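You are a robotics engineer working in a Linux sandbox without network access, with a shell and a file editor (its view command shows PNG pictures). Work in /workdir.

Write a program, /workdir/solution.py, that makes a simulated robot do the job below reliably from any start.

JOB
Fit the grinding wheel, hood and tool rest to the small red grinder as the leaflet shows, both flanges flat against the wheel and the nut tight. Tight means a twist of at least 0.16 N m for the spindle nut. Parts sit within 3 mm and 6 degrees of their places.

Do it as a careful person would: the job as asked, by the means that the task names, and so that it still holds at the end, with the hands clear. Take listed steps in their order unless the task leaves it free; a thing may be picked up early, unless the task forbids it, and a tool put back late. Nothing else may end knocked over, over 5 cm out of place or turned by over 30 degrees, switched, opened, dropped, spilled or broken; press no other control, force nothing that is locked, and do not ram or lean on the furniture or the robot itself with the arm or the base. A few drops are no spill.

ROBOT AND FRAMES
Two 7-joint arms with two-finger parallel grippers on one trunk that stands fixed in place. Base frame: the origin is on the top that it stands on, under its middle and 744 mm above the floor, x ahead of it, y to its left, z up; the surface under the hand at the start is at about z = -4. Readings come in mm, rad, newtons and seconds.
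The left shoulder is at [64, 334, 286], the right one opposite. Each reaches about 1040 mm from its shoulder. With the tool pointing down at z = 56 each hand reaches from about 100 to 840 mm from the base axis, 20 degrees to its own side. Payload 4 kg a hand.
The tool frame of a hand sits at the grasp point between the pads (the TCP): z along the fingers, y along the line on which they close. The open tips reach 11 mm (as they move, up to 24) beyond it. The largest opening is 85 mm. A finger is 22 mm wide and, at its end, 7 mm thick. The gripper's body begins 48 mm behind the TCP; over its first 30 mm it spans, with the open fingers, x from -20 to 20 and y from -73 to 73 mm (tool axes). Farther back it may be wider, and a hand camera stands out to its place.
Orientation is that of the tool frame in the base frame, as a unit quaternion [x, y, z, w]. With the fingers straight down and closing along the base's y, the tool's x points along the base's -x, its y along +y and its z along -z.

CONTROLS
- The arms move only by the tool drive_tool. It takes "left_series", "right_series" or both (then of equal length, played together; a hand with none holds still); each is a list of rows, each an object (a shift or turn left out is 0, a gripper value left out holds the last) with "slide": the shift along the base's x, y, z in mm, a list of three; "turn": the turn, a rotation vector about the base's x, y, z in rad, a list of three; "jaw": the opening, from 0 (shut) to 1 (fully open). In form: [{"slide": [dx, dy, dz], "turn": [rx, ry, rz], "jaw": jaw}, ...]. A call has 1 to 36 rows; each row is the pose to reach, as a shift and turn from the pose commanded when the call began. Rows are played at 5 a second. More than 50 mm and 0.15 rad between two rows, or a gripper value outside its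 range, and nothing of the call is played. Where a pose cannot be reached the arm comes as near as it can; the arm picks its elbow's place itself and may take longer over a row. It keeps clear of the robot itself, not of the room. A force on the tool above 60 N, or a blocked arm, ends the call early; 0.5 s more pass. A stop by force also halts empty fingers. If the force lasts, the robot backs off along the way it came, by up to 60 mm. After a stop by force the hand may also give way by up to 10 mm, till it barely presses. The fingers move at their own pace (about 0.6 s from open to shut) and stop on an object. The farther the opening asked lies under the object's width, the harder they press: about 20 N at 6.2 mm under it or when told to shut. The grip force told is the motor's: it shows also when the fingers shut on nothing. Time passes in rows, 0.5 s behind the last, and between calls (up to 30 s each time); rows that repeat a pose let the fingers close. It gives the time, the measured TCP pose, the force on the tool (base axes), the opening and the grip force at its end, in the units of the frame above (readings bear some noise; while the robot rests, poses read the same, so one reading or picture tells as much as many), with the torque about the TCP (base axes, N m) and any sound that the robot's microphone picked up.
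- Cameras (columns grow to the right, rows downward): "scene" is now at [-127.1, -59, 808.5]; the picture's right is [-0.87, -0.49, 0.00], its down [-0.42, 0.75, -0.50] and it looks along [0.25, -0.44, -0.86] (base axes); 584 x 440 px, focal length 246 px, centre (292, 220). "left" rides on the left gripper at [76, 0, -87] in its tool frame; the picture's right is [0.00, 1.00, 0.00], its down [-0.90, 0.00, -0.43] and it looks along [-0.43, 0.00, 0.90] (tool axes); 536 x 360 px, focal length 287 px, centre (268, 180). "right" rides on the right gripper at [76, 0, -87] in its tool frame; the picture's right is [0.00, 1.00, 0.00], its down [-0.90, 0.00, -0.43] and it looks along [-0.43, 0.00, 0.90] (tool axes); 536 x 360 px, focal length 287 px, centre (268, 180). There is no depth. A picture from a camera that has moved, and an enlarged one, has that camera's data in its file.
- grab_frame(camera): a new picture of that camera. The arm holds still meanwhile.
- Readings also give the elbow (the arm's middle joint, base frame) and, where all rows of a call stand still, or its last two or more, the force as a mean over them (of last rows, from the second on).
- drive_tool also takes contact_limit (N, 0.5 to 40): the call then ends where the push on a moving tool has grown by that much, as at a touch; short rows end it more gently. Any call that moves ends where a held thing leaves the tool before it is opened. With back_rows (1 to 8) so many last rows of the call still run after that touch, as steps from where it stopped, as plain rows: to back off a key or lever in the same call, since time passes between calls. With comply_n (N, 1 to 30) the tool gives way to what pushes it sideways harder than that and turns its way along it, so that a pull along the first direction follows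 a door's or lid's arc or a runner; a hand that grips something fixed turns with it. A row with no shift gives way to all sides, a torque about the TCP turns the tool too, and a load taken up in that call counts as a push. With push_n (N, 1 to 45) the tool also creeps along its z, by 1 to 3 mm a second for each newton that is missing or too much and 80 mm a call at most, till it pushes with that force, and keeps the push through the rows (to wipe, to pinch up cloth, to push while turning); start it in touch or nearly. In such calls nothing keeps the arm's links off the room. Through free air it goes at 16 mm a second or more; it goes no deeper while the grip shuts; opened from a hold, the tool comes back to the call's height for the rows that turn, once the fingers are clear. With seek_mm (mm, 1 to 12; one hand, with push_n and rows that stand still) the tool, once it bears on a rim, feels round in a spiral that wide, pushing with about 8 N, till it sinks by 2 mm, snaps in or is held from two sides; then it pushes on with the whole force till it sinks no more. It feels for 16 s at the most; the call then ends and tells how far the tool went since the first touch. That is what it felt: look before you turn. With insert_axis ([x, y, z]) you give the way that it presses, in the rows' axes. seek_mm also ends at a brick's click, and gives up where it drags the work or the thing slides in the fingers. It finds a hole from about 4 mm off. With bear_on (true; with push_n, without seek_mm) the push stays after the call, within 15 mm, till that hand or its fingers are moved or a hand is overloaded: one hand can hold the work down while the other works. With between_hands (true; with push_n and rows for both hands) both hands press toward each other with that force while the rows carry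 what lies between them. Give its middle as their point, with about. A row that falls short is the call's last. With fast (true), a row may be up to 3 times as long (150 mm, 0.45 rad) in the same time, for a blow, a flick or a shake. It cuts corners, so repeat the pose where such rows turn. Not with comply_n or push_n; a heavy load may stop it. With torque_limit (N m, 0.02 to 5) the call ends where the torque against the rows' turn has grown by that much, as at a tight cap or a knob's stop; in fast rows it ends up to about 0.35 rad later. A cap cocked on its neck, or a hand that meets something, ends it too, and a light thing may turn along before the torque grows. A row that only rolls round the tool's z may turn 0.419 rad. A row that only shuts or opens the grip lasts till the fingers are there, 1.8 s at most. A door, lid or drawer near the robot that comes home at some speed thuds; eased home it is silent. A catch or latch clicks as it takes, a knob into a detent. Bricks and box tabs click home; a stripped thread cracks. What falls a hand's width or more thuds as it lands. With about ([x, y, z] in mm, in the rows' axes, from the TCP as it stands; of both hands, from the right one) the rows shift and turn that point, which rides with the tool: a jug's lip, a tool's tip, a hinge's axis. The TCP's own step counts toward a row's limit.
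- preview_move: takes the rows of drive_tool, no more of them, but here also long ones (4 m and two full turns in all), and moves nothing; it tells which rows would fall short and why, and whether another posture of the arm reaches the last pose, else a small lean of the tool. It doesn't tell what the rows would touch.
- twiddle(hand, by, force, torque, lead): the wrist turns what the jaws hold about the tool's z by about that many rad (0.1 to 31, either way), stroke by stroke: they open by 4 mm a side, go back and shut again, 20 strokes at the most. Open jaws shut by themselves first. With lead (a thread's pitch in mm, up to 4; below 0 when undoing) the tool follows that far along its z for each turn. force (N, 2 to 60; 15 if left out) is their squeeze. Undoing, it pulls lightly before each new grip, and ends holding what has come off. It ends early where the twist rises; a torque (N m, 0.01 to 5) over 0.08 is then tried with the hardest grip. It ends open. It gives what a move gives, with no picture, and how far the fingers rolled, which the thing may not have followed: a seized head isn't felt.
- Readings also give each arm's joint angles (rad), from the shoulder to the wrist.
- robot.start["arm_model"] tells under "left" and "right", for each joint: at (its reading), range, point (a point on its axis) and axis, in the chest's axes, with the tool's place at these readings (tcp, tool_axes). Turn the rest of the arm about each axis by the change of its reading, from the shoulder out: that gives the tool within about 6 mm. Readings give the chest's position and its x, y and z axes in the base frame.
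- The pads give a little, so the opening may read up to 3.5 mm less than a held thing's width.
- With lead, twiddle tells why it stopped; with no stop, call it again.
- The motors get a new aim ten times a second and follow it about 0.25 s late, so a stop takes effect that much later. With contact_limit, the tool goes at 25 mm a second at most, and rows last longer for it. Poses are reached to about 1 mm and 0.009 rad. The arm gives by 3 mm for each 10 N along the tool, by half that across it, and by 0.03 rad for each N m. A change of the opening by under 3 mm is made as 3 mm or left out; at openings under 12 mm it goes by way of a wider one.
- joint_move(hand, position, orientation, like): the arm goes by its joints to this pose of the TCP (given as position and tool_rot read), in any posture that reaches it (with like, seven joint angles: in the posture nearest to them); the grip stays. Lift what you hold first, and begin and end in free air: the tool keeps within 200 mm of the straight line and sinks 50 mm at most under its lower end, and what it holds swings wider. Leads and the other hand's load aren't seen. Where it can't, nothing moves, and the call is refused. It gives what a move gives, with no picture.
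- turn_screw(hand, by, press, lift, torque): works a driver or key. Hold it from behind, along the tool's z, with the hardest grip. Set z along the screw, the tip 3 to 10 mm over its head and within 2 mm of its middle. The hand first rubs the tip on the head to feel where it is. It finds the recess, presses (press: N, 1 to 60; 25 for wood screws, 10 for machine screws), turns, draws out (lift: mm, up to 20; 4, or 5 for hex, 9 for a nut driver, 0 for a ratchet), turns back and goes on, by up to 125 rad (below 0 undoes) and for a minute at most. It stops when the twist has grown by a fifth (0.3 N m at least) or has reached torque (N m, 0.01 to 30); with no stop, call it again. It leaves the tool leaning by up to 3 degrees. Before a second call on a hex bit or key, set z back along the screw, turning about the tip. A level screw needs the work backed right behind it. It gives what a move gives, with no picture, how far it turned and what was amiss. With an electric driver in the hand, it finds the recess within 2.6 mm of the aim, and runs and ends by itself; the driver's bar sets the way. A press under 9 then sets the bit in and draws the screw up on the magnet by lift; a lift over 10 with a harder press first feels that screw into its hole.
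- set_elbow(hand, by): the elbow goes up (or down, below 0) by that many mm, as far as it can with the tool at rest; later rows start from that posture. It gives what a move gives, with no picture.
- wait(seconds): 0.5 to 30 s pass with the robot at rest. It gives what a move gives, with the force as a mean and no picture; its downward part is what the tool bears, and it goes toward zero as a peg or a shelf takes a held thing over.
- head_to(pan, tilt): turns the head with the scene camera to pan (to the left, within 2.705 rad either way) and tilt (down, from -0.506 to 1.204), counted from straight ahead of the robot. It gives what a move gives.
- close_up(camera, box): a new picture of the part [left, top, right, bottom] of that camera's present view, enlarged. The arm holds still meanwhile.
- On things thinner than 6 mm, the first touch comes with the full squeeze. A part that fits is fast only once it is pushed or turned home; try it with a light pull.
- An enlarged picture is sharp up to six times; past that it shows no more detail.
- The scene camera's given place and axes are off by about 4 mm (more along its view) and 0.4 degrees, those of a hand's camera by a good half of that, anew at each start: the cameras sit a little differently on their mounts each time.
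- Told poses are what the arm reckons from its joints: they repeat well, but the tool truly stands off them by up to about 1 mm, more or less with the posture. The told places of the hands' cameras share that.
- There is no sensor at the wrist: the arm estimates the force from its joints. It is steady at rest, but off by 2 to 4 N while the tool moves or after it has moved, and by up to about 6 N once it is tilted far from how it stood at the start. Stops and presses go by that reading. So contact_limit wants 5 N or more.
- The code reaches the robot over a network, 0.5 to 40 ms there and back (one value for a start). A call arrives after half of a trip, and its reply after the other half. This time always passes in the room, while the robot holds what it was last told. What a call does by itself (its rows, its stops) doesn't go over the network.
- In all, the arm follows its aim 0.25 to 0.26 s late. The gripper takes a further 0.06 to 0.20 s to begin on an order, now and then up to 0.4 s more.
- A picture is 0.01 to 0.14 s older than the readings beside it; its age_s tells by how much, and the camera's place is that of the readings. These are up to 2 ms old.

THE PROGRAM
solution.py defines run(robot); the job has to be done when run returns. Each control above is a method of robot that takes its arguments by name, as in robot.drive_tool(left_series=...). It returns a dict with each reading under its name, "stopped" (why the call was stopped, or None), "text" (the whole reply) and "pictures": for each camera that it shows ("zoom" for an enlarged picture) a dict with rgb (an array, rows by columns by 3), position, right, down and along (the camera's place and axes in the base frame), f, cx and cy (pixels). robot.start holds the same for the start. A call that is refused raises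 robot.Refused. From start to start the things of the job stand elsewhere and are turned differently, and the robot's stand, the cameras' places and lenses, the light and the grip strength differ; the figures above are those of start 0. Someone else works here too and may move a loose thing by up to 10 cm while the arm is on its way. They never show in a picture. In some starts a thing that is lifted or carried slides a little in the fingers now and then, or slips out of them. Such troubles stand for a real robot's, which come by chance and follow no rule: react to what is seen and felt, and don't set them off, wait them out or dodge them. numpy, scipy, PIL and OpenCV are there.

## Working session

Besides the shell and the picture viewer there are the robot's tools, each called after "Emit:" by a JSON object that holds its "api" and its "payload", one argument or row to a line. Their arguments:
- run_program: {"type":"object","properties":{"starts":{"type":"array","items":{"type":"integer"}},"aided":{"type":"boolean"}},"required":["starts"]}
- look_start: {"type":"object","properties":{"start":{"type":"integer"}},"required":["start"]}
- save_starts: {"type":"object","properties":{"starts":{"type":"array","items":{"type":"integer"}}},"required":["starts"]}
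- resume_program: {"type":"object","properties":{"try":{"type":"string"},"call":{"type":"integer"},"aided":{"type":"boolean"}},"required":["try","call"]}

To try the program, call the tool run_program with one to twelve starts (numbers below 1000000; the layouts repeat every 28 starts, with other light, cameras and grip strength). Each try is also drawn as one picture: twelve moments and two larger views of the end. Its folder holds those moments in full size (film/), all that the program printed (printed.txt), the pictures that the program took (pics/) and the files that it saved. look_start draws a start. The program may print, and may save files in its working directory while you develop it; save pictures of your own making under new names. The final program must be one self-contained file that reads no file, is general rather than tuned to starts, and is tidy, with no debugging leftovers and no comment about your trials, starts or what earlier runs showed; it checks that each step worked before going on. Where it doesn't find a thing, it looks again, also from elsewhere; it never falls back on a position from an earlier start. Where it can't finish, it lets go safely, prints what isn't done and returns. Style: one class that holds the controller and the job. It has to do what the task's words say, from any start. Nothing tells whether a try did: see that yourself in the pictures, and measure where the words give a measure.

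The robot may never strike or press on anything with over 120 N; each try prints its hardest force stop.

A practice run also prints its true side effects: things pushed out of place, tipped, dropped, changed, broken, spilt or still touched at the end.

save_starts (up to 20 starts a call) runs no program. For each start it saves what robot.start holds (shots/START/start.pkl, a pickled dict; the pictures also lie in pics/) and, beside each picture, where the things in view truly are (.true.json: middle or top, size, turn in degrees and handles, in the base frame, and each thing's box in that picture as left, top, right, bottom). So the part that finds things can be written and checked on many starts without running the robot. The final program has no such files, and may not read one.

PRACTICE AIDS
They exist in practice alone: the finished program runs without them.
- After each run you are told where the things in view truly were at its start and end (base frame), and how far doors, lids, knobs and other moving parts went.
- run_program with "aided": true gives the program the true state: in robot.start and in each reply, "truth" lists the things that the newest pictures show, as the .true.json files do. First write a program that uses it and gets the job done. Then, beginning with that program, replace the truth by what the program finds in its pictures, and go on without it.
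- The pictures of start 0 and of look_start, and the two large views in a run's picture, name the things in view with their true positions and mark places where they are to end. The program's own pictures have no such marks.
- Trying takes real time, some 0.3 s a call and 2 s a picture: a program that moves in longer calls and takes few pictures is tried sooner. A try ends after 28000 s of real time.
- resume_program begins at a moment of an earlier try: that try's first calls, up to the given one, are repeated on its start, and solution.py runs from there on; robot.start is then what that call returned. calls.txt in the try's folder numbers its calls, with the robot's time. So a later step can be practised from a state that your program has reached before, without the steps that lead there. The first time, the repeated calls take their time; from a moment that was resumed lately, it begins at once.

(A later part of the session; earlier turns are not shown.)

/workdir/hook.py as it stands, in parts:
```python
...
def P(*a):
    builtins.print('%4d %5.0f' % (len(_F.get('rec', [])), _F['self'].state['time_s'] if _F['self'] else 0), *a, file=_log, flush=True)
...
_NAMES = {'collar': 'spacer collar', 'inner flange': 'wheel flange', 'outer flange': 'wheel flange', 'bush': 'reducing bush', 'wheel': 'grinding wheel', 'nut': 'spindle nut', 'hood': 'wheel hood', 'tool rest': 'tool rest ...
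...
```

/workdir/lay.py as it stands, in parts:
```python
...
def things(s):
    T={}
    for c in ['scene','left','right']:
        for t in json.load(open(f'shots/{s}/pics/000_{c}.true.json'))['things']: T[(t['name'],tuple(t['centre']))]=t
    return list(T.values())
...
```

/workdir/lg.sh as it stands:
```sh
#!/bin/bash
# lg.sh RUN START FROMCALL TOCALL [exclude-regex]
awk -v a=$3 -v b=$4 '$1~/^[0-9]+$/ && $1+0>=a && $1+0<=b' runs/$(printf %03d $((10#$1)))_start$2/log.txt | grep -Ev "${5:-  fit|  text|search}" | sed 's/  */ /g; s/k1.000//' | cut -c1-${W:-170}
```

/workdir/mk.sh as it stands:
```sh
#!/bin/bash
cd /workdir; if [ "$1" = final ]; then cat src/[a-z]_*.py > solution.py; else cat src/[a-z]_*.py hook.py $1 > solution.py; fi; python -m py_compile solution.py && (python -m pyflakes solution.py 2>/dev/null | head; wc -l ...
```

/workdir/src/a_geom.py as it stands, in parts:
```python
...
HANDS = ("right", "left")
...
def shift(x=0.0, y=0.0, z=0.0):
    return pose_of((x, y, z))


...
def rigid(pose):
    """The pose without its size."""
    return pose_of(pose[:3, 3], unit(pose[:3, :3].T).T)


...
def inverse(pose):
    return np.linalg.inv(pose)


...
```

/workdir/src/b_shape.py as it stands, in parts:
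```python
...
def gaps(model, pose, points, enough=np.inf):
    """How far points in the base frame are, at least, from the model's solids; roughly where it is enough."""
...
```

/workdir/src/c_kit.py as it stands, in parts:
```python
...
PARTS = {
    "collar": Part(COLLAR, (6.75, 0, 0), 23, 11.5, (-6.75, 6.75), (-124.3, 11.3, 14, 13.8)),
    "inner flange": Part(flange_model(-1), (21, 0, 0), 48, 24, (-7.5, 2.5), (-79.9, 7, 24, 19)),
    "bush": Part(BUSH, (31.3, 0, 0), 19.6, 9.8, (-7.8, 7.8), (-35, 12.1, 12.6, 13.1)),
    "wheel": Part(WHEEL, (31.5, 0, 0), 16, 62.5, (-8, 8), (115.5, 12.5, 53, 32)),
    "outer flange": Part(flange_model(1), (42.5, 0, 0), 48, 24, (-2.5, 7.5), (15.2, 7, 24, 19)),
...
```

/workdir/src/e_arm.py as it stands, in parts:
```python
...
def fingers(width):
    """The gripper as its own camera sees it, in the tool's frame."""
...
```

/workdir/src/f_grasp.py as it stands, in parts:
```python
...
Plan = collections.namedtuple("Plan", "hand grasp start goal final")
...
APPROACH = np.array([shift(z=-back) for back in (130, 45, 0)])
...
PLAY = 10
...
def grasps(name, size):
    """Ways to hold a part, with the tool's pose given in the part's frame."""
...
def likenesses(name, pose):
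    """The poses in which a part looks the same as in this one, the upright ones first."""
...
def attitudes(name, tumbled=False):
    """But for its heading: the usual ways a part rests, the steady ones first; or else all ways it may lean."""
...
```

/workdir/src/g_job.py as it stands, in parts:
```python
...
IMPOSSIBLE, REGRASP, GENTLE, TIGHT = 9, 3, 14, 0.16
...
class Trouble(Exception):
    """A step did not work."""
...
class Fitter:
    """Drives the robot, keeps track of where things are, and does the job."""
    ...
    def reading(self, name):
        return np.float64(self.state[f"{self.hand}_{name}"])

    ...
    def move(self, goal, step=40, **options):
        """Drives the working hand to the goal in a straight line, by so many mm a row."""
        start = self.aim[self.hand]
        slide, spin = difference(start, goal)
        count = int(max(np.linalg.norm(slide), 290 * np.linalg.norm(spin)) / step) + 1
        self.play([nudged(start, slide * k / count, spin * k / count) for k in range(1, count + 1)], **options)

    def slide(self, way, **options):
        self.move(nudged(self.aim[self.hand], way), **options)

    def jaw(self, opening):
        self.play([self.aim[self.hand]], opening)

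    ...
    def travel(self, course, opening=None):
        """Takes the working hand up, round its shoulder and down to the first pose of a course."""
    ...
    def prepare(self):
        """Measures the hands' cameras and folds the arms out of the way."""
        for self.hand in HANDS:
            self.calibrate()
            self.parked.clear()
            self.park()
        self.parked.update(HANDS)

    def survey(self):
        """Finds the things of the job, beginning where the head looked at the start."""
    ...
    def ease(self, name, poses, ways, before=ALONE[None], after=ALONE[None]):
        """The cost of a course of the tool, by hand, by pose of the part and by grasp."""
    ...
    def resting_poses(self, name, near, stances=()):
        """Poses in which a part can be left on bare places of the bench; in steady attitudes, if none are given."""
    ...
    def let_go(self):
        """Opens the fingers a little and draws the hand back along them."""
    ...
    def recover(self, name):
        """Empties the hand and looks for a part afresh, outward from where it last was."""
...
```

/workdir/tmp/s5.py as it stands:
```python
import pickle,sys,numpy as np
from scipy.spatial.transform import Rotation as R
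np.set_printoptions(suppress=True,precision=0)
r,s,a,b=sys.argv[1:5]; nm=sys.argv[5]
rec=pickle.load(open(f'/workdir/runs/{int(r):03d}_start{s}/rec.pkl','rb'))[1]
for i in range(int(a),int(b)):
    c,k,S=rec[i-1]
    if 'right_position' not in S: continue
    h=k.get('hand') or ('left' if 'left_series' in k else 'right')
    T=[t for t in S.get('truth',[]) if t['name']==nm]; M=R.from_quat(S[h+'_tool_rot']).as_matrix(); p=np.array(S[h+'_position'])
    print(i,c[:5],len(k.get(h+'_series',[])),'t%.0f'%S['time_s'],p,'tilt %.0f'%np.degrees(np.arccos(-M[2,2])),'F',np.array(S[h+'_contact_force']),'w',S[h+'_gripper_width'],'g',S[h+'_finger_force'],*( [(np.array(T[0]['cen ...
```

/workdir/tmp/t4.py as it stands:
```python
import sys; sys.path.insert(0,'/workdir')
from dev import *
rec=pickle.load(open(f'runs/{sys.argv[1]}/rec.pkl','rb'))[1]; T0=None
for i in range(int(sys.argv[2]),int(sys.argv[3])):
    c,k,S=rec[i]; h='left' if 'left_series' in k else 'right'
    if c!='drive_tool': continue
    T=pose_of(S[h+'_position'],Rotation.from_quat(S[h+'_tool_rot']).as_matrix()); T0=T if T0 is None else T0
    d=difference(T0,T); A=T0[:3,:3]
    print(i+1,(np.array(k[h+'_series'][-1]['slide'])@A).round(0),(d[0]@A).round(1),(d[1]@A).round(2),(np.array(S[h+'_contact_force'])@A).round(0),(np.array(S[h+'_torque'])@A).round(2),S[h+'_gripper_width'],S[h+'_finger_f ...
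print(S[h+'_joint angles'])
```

```bash
cd /workdir && python tmp/t4.py 063_start158 464 475; for r in "660 666" "702 708" "744 750" "855 861"; do python tmp/s5.py 63 162 $r 'wheel hood'; echo; done | sed 's/  */ /g'; W=150 ./lg.sh 63 162 775 777; W=150 ./lg.sh 63 162 884 886
```

```text
465 [0. 0. 0.] [0. 0. 0.] [0. 0. 0.] [ 1.  2. -1.] [ 0.15 -0.06 -0.07] 85.1 0.0
466 [  2. -23.  24.] [  1.3 -23.   24.9] [-0.13 -0.    0.03] [-0.  2. -1.] [ 0.23  0.12 -0.15] 85.1 0.0
467 [ 0. -6.  1.] [  1.8 -25.2  25.2] [-0.13 -0.    0.03] [ 2. 10. -2.] [ 0.22  0.04 -0.34] 85.1 1.4
468 [ 0. -2.  0.] [  1.8 -25.2  25.4] [-0.13 -0.01  0.03] [ 1. 13. -3.] [ 0.26  0.05 -0.32] 85.7 1.8
469 [ 0. -2.  0.] [  1.9 -25.3  25.5] [-0.14 -0.01  0.03] [ 1. 18. -4.] [ 0.28  0.06 -0.37] 85.7 1.6
470 [ 0. -2.  0.] [  1.8 -25.4  25.6] [-0.14 -0.01  0.03] [ 2. 21. -5.] [ 0.25  0.07 -0.45] 85.7 1.3
471 [ 0. -2.  0.] [  1.8 -25.4  25.7] [-0.14 -0.01  0.03] [ 2. 26. -6.] [ 0.23  0.08 -0.48] 85.7 1.2
472 [ 0. -2.  0.] [  1.9 -25.3  25.7] [-0.14 -0.01  0.03] [ 2. 30. -7.] [ 0.25  0.07 -0.54] 85.7 1.6
473 [ 0. -2.  0.] [  1.9 -25.3  25.9] [-0.15 -0.01  0.03] [ 2. 34. -8.] [ 0.24  0.04 -0.58] 85.7 2.0
474 [ -3.  -2. -15.] [ -1.8 -26.3  17.7] [-0.14 -0.02  0.03] [ 4. 33.  9.] [ 0.55  0.01 -0.33] 85.7 1.5
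475 [-0. 18. -2.] [  0.4 -26.3  14.2] [-0.14  0.    0.02] [ 1.  1. -0.] [-0.   -0.06 -0.03] 85.1 0.7
[1.077, 0.45, 0.138, 2.115, 0.051, 0.756, 0.648]
660 drive 1 t964 [ 475. -175. 57.] tilt 60 F [ 3. -0. -3.] w 11.2 g 25.9 [ 30. -55. -5.] 44
661 drive 16 t967 [ 475. -176. 26.] tilt 59 F [ 4. -0. -2.] w 11.2 g 25.9 [ 30. -55. -5.] 44
662 drive 1 t968 [ 475. -176. 26.] tilt 59 F [ 4. -0. -2.] w 11.2 g 25.8 [ 30. -55. -5.] 44
663 drive 1 t969 [ 475. -176. 26.] tilt 60 F [ 4. -0. -2.] w 21.2 g 0.4 [ 28. -56. -5.] 44
664 drive 5 t970 [ 443. -154. 49.] tilt 59 F [ 5. 0. -5.] w 21.2 g 0.0 [ 14. -54. 24.] 45
665 drive 1 t971 [ 443. -154. 65.] tilt 59 F [ 4. 0. -5.] w 21.2 g 0.1 [ 25. -61. 50.] 90

702 drive 9 t1055 [ 251. -156. 57.] tilt 65 F [ 2. 0. -2.] w 3.6 g 22.0 [21. 62. 4.] 46
703 drive 16 t1059 [ 251. -155. 27.] tilt 65 F [ 3. -2. -1.] w 3.6 g 21.8 [22. 62. 4.] 46
704 drive 1 t1060 [ 251. -156. 27.] tilt 65 F [ 3. -2. -3.] w 3.6 g 21.7 [22. 62. 4.] 46
705 drive 1 t1061 [ 251. -156. 27.] tilt 65 F [ 3. -2. -4.] w 14.0 g 0.1 [18. 64. 5.] 44
706 drive 5 t1062 [ 238. -116. 47.] tilt 65 F [ 3. -1. -5.] w 14.0 g 0.1 [10. 60. 39.] 43
707 drive 1 t1063 [ 239. -116. 55.] tilt 65 F [ 3. -0. -6.] w 14.0 g 0.0 [23. 56. 62.] 84

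744 drive 6 t1148 [ 251. -237. 79.] tilt 74 F [ 2. -1. -6.] w 3.2 g 21.1 [-8. 44. 21.] 44
745 drive 16 t1152 [ 252. -238. 49.] tilt 74 F [ 2. 1. -2.] w 3.2 g 21.4 [-9. 44. 20.] 43
746 drive 1 t1153 [ 252. -237. 49.] tilt 74 F [ 2. -2. -2.] w 3.2 g 20.9 [-8. 44. 21.] 43
747 drive 1 t1154 [ 252. -237. 49.] tilt 74 F [ 3. -1. -3.] w 13.0 g 0.0 [-7. 45. 20.] 43
748 drive 5 t1155 [ 250. -194. 62.] tilt 74 F [ 4. -1. -6.] w 13.0 g 0.1 [-28. 43. 54.] 90
749 drive 2 t1157 [ 250. -194. 108.] tilt 74 F [ 3. 0. -7.] w 13.0 g 0.0 [-14. 90. 67.] 90

855 drive 5 t1411 [ 261. -168. 57.] tilt 59 F [ 2. -1. -4.] w 11.2 g 26.3 [ 30. -55. -4.] 44
856 drive 16 t1414 [ 261. -168. 36.] tilt 59 F [ 2. -1. 0.] w 11.9 g 26.3 [ 31. -53. -6.] 40
857 drive 1 t1415 [ 261. -168. 36.] tilt 59 F [ 2. -2. -0.] w 11.9 g 25.5 [ 32. -53. -6.] 40
858 drive 1 t1417 [ 261. -168. 36.] tilt 59 F [ 4. -1. -5.] w 22.3 g 0.1 [ 26. -60. -1.] 90
859 drive 5 t1418 [ 253. -130. 58.] tilt 59 F [ 3. -1. -5.] w 22.3 g 0.1 [ 29. -58. 43.] 90
860 drive 1 t1419 [ 253. -130. 58.] tilt 59 F [ 4. -2. -5.] w 22.3 g 0.1 [ 29. -59. 43.] 90

 775 1222 sight hood [ 281. -212.8 13. ] y-46.8 t90.3 k0.930 ERR [0.8 0.4 2.8] true [291.0, -234.0, 10.0] yaw 180.0 tilt 90
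 777 1223 !! sight the hood is not where it should be 
 777 1223 PRINT the hood is not where it should be
 884 1476 sight hood [ 308.4 -116.2 5.5] y127.0 t86.8 k0.930 ERR [-0.1 1. -2.9] true [314.0, -140.0, 10.0] yaw 164.0 tilt 90
 886 1477 !! sight the hood is not where it should be 
 886 1477 PRINT the hood is not where it should be
```

```bash
cd /workdir && grep 'note grinder\|note rack' runs/063_start162/log.txt | tail -2 | cut -c1-170; cat > tmp/stand.py <<'EOF'

_rng = np.random.default_rng(int(time.time() * 1000) % 100000)
def _regrasp(self, name, stances, deep):
    ways, starts = grasps(name, self.size), likenesses(name, self.things[name][1])
    own = np.add.outer([2 * (hand in self.parked) for hand in HANDS], [way.cost for way in ways])[:, None]
    take = self.ease(name, starts, ways, after=APPROACH) + own
    goals = self.resting_poses(name, starts[0, :3, 3], stances)
    costs = take + self.ease(name, goals, ways, after=APPROACH[::2]) + _rng.uniform(0, 1.5, len(ways))
    side, goal, way = np.unravel_index(costs.argmin(), costs.shape)
    if np.isinf(costs.min()): raise Trouble('none')
    g = ways[way]; self.take(name, Plan(HANDS[side], g, starts[0], None, False))
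    tool = goals[goal] @ inverse(rigid(self.held.pose))
    self.travel([shift(z=30) @ tool, tool])
    self.move(shift(z=-deep) @ tool, step=2, contact_limit=7)
    dz = self.tool()[2, 3] - tool[2, 3]; F = self.reading('contact_force')
    T = lambda: [t['tilt'] for t in _F['truth'] if t['name'] == _NAMES[name]][0]
    t0 = T(); self.let_go(); self.slide(50 * Z, step=GENTLE); self.jaw(85)
    pts = self.size * PARTS[name].model['edge'][:, :3]
    gap = min(gaps(fingers(g.width + PLAY), g.tool @ shift(z=-b), pts).min() for b in range(0, 45, 4))
    P('STAND', name, len(stances), 'deep', deep, 'w%.0f' % g.width, 'gap %.1f' % gap, 'dz %.1f' % dz, F, t0, T(), 'want %.0f' % np.degrees(np.arccos(goals[goal][2, 2])))
    return abs(T() - np.degrees(np.arccos(goals[goal][2, 2]))) < 10
def _work(self):
    self.prepare(); self.survey()
    for i in range(22):
        name = 'hood'; A = attitudes(name)
        try:
            flat = abs(rigid(self.things[name][1])[2, 0]) > 0.8
            if not _regrasp(self, name, A[:1] if flat else A[1:3], _rng.choice([1.5, 6])): self.recover(name)
        except Trouble as t:
            P('PRINT', t)
            try: self.recover(name)
            except Trouble: return
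Fitter.work = _work
print = lambda *a: P('PRINT', *a)
EOF
./mk.sh tmp/stand.py
```

```text
  72    74 note grinder [ 239.4 -564.7   87.5] y-94.1 t0.0 k0.930 
 109   146 note rack [ 172.6 -794.1   -5.5] y-123.3 t0.0 k0.930 ERR [ 0.6  1.9 -0.6] true [172.0, -796.0, 10.0] yaw -123.0 tilt 0
1970 solution.py
```

Emit:
{"api": "run_program", "payload": {
  "starts": [162,160,165,155],
  "aided": true
}}

```text
start 162: the program ran to its end; ended at 1225 s after 603 calls; force stops 0; side effects: none; picture: runs/064_start162/film.png
truly, at the start (base frame, mm): spacer collar middle [236.0, -699.0, 15.0], turned -33.0 degrees; wheel flange middle [214.0, -732.0, 26.0], turned 147.0 degrees; reducing bush middle [190.0, -769.0, 13.0], turned -33.0 degrees; grinding wheel middle [113.0, -885.0, 62.0], turned -33.0 degrees; wheel flange middle [163.0, -810.0, 26.0], turned -33.0 degrees; tool rest middle [200.0, -303.0, 22.0], turned 101.0 degrees; wheel hood middle [335.0, -220.0, 62.0], turned -70.0 degrees; spindle nut middle [142.0, -843.0, 20.0], turned -33.0 degrees; burnt clutch shoe middle [385.0, 5.0, 5.0], turned -94.0 degrees; burnt clutch shoe middle [379.0, -70.0, 5.0], turned -87.0 degrees; relined clutch shoe middle [391.0, 78.0, 4.0], turned -107.0 degrees; wheel rack middle [172.0, -796.0, 10.0], turned -123.0 degrees; leaflet middle [600.0, 226.0, 126.0], turned -94.0 degrees; knurled nut middle [405.0, 149.0, 1.0], turned -94.0 degrees; relined clutch shoe middle [240.0, 14.0, 4.0], turned -89.0 degrees; relined clutch shoe middle [235.0, -61.0, 4.0], turned -98.0 degrees
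truly, at the end (base frame, mm): spacer collar middle [236.0, -699.0, 15.0], turned -33.0 degrees; wheel flange middle [214.0, -732.0, 26.0], turned 147.0 degrees; grinding wheel middle [113.0, -885.0, 62.0], turned -33.0 degrees; wheel flange middle [163.0, -810.0, 26.0], turned -33.0 degrees; tool rest middle [200.0, -303.0, 22.0], turned 101.0 degrees; wheel hood middle [294.0, -281.0, 10.0], turned 19.0 degrees; spindle nut middle [142.0, -843.0, 20.0], turned -33.0 degrees; peg holder middle [403.0, -250.0, 11.0], turned -68.0 degrees; burnt clutch shoe middle [378.0, -71.0, 5.0], turned -86.0 degrees; relined clutch shoe middle [235.0, -64.0, 4.0], turned -99.0 degrees; burnt clutch shoe middle [385.0, 5.0, 5.0], turned -94.0 degrees; leaflet middle [437.0, -608.0, 126.0], turned -95.0 degrees; relined clutch shoe middle [240.0, 14.0, 4.0], turned -89.0 degrees; relined clutch shoe middle [391.0, 78.0, 4.0], turned -107.0 degrees

start 160: the program ran to its end; ended at 1351 s after 553 calls; force stops 0; side effects: wf hood on the floor; picture: runs/064_start160/film.png
truly, at the start (base frame, mm): spacer collar middle [555.0, -459.0, 14.0], turned 46.0 degrees; wheel flange middle [584.0, -487.0, 26.0], turned -134.0 degrees; reducing bush middle [617.0, -519.0, 12.0], turned 46.0 degrees; grinding wheel middle [719.0, -619.0, 62.0], turned 46.0 degrees; wheel flange middle [653.0, -554.0, 26.0], turned 46.0 degrees; tool rest middle [369.0, -161.0, 22.0], turned -83.0 degrees; wheel hood middle [129.0, -163.0, 62.0], turned -35.0 degrees; spindle nut middle [682.0, -582.0, 19.0], turned 46.0 degrees; wheel rack middle [641.0, -542.0, 9.0], turned -44.0 degrees
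truly, at the end (base frame, mm): wheel flange middle [584.0, -487.0, 26.0], turned -134.0 degrees; grinding wheel middle [719.0, -619.0, 62.0], turned 46.0 degrees; wheel flange middle [653.0, -554.0, 26.0], turned 46.0 degrees; tool rest middle [369.0, -161.0, 22.0], turned -83.0 degrees; wheel hood middle [-411.0, 87.0, -731.0], turned -168.0 degrees

start 165: the program ran to its end; ended at 1166 s after 546 calls; force stops 0; side effects: wf holder was pushed out of place; picture: runs/064_start165/film.png
truly, at the start (base frame, mm): spacer collar middle [435.0, -714.0, 12.0], turned -18.0 degrees; wheel flange middle [422.0, -754.0, 24.0], turned 162.0 degrees; reducing bush middle [408.0, -800.0, 10.0], turned -18.0 degrees; tool rest middle [359.0, -262.0, 20.0], turned -61.0 degrees; wheel hood middle [399.0, -150.0, 62.0], turned -93.0 degrees; burnt clutch shoe middle [379.0, -33.0, 1.0], turned -77.0 degrees; burnt clutch shoe middle [371.0, 42.0, 1.0], turned -84.0 degrees; peg holder middle [457.0, -208.0, 8.0], turned -93.0 degrees; relined clutch shoe middle [364.0, 115.0, 1.0], turned -97.0 degrees; relined clutch shoe middle [235.0, -50.0, 1.0], turned -88.0 degrees; relined clutch shoe middle [227.0, 25.0, 1.0], turned -79.0 degrees
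truly, at the end (base frame, mm): grinding wheel middle [363.0, -942.0, 63.0], turned -18.0 degrees; wheel flange middle [392.0, -849.0, 24.0], turned -18.0 degrees; tool rest middle [359.0, -262.0, 20.0], turned -61.0 degrees; wheel hood middle [178.0, -140.0, 7.0], turned 92.0 degrees; spindle nut middle [380.0, -890.0, 17.0], turned -18.0 degrees; relined clutch shoe middle [235.0, -50.0, 1.0], turned -88.0 degrees; relined clutch shoe middle [227.0, 25.0, 1.0], turned -79.0 degrees; burnt clutch shoe middle [379.0, -33.0, 1.0], turned -77.0 degrees; burnt clutch shoe middle [371.0, 42.0, 1.0], turned -84.0 degrees; relined clutch shoe middle [364.0, 115.0, 1.0], turned -97.0 degrees; peg holder middle [476.0, -195.0, 8.0], turned -132.0 degrees; knurled nut middle [366.0, 188.0, -3.0], turned -84.0 degrees

start 155: the program ran to its end; ended at 1297 s after 522 calls; force stops 0; side effects: none; picture: runs/064_start155/film.png
truly, at the start (base frame, mm): spacer collar middle [113.0, -633.0, 14.0], turned -34.0 degrees; wheel flange middle [91.0, -667.0, 25.0], turned 146.0 degrees; grinding wheel middle [-15.0, -824.0, 62.0], turned -34.0 degrees; wheel flange middle [37.0, -746.0, 25.0], turned -34.0 degrees; tool rest middle [397.0, -311.0, 21.0], turned -119.0 degrees; wheel hood middle [152.0, -121.0, 62.0], turned -84.0 degrees; spindle nut middle [14.0, -780.0, 19.0], turned -34.0 degrees; burnt clutch shoe middle [325.0, 38.0, 10.0], turned -4.0 degrees; burnt clutch shoe middle [319.0, -36.0, 4.0], turned -87.0 degrees; relined clutch shoe middle [331.0, 112.0, 3.0], turned -107.0 degrees
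truly, at the end (base frame, mm): spacer collar middle [113.0, -633.0, 14.0], turned -34.0 degrees; wheel flange middle [91.0, -667.0, 25.0], turned 146.0 degrees; reducing bush middle [65.0, -705.0, 12.0], turned -34.0 degrees; grinding wheel middle [-15.0, -824.0, 62.0], turned -34.0 degrees; wheel flange middle [37.0, -746.0, 25.0], turned -34.0 degrees; tool rest middle [397.0, -311.0, 21.0], turned -119.0 degrees; wheel hood middle [-64.0, -465.0, 9.0], turned 63.0 degrees; spindle nut middle [14.0, -780.0, 19.0], turned -34.0 degrees; wheel rack middle [47.0, -732.0, 9.0], turned -124.0 degrees; peg holder middle [215.0, -167.0, 10.0], turned -83.0 degrees
```

```bash
cd /workdir && grep -h STAND runs/064_*/log.txt | cut -c1-220; ls runs | tail -8
```

```text
 118   230 STAND hood 2 deep 1.5 w20 gap 3.6 dz 0.4 [ 2.8 -0.7  2.2] 91 90 want 90
 164   326 STAND hood 1 deep 1.5 w20 gap 3.9 dz 0.5 [ 0.  -1.9  5.6] 41 44 want 44
 188   397 STAND hood 2 deep 1.5 w20 gap 3.9 dz 0.1 [1.8 1.  2.2] 90 90 want 90
 211   448 STAND hood 1 deep 1.5 w20 gap 3.9 dz 2.0 [-1.4 -2.3  1.1] 41 44 want 44
 234   508 STAND hood 2 deep 1.5 w20 gap 3.9 dz 1.3 [ 4.9 -1.2  4.1] 90 90 want 90
 257   560 STAND hood 1 deep 1.5 w20 gap 3.9 dz 4.8 [-0.8 -1.6  2. ] 39 90 want 44
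 114   215 STAND hood 2 deep 6.0 w4 gap 4.2 dz 0.6 [-1.1  1.1  0.2] 90 90 want 90
 136   261 STAND hood 1 deep 6.0 w11 gap 2.6 dz -2.6 [-3.8  1.   0.7] 43 90 want 44
 175   347 STAND hood 1 deep 1.5 w11 gap 2.6 dz 0.0 [-5.5  0.3  2.5] 43 90 want 44
 213   429 STAND hood 1 deep 6.0 w11 gap 2.6 dz -0.3 [-4.2  0.2  1.2] 43 90 want 44
 251   513 STAND hood 1 deep 1.5 w11 gap 2.6 dz -0.2 [-6.3  0.1  2.9] 44 90 want 44
 129   208 STAND hood 2 deep 6.0 w19 gap 3.9 dz 0.9 [ 2.4  0.  -2.7] 90 90 want 90
 151   246 STAND hood 1 deep 1.5 w19 gap 3.4 dz 7.4 [ 1.5  0.4 -1.7] 40 90 want 44
 188   316 STAND hood 1 deep 1.5 w19 gap 3.7 dz 0.1 [ 1.3 -2.3  2.6] 48 44 want 44
 257   477 STAND hood 2 deep 1.5 w11 gap 2.3 dz 11.9 [ 1.9 -1.3  0.8] 90 97 want 90
 299   560 STAND hood 1 deep 6.0 w19 gap 4.7 dz 0.7 [ 4.1 -0.2 -2.3] 45 44 want 44
 321   612 STAND hood 2 deep 1.5 w19 gap 4.7 dz 0.3 [ 2.9 -0.9  0.7] 90 90 want 90
 343   658 STAND hood 1 deep 1.5 w19 gap 3.7 dz 0.5 [2.4 0.6 0.1] 49 44 want 44
 385   754 STAND hood 2 deep 6.0 w19 gap 3.7 dz 0.8 [ 2.3 -0.8 -2.4] 89 90 want 90
 407   799 STAND hood 1 deep 6.0 w19 gap 3.7 dz 0.5 [ 2.8 -0.3 -3.4] 49 44 want 44
 429   848 STAND hood 2 deep 1.5 w19 gap 3.7 dz 1.7 [ 4.   0.6 -0.9] 89 90 want 90
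 451   894 STAND hood 1 deep 1.5 w19 gap 4.7 dz 1.0 [ 3.5 -0.8 -2.6] 47 44 want 44
 494   993 STAND hood 2 deep 6.0 w19 gap 3.7 dz 1.8 [ 1.1  0.2 -0.8] 90 90 want 90
 516  1038 STAND hood 1 deep 6.0 w19 gap 4.7 dz 0.4 [ 3.8  0.6 -1.5] 46 44 want 44
 538  1086 STAND hood 2 deep 1.5 w19 gap 3.7 dz 0.7 [ 2.8 -2.2  0.7] 89 90 want 90
 560  1130 STAND hood 1 deep 1.5 w19 gap 3.7 dz 0.9 [ 2.6 -1.  -2.5] 49 44 want 44
 603  1225 STAND hood 2 deep 1.5 w19 gap 4.7 dz 0.2 [ 1.4 -1.1  0.9] 90 90 want 90
 142   264 STAND hood 1 deep 6.0 w4 gap 2.1 dz 5.0 [1.5 2.4 0.1] 46 43 want 44
 186   355 STAND hood 1 deep 1.5 w4 gap 3.5 dz -0.3 [-0.7  3.   3.3] 43 90 want 44
 225   448 STAND hood 1 deep 1.5 w4 gap 2.1 dz 10.8 [1.1 2.6 2.3] 50 90 want 44
 290   596 STAND hood 1 deep 1.5 w4 gap 3.5 dz 0.5 [1.  0.3 3.5] 43 90 want 44
063_start165
063_start166
063_start167
063_start168
064_start155
064_start160
064_start162
064_start165
```

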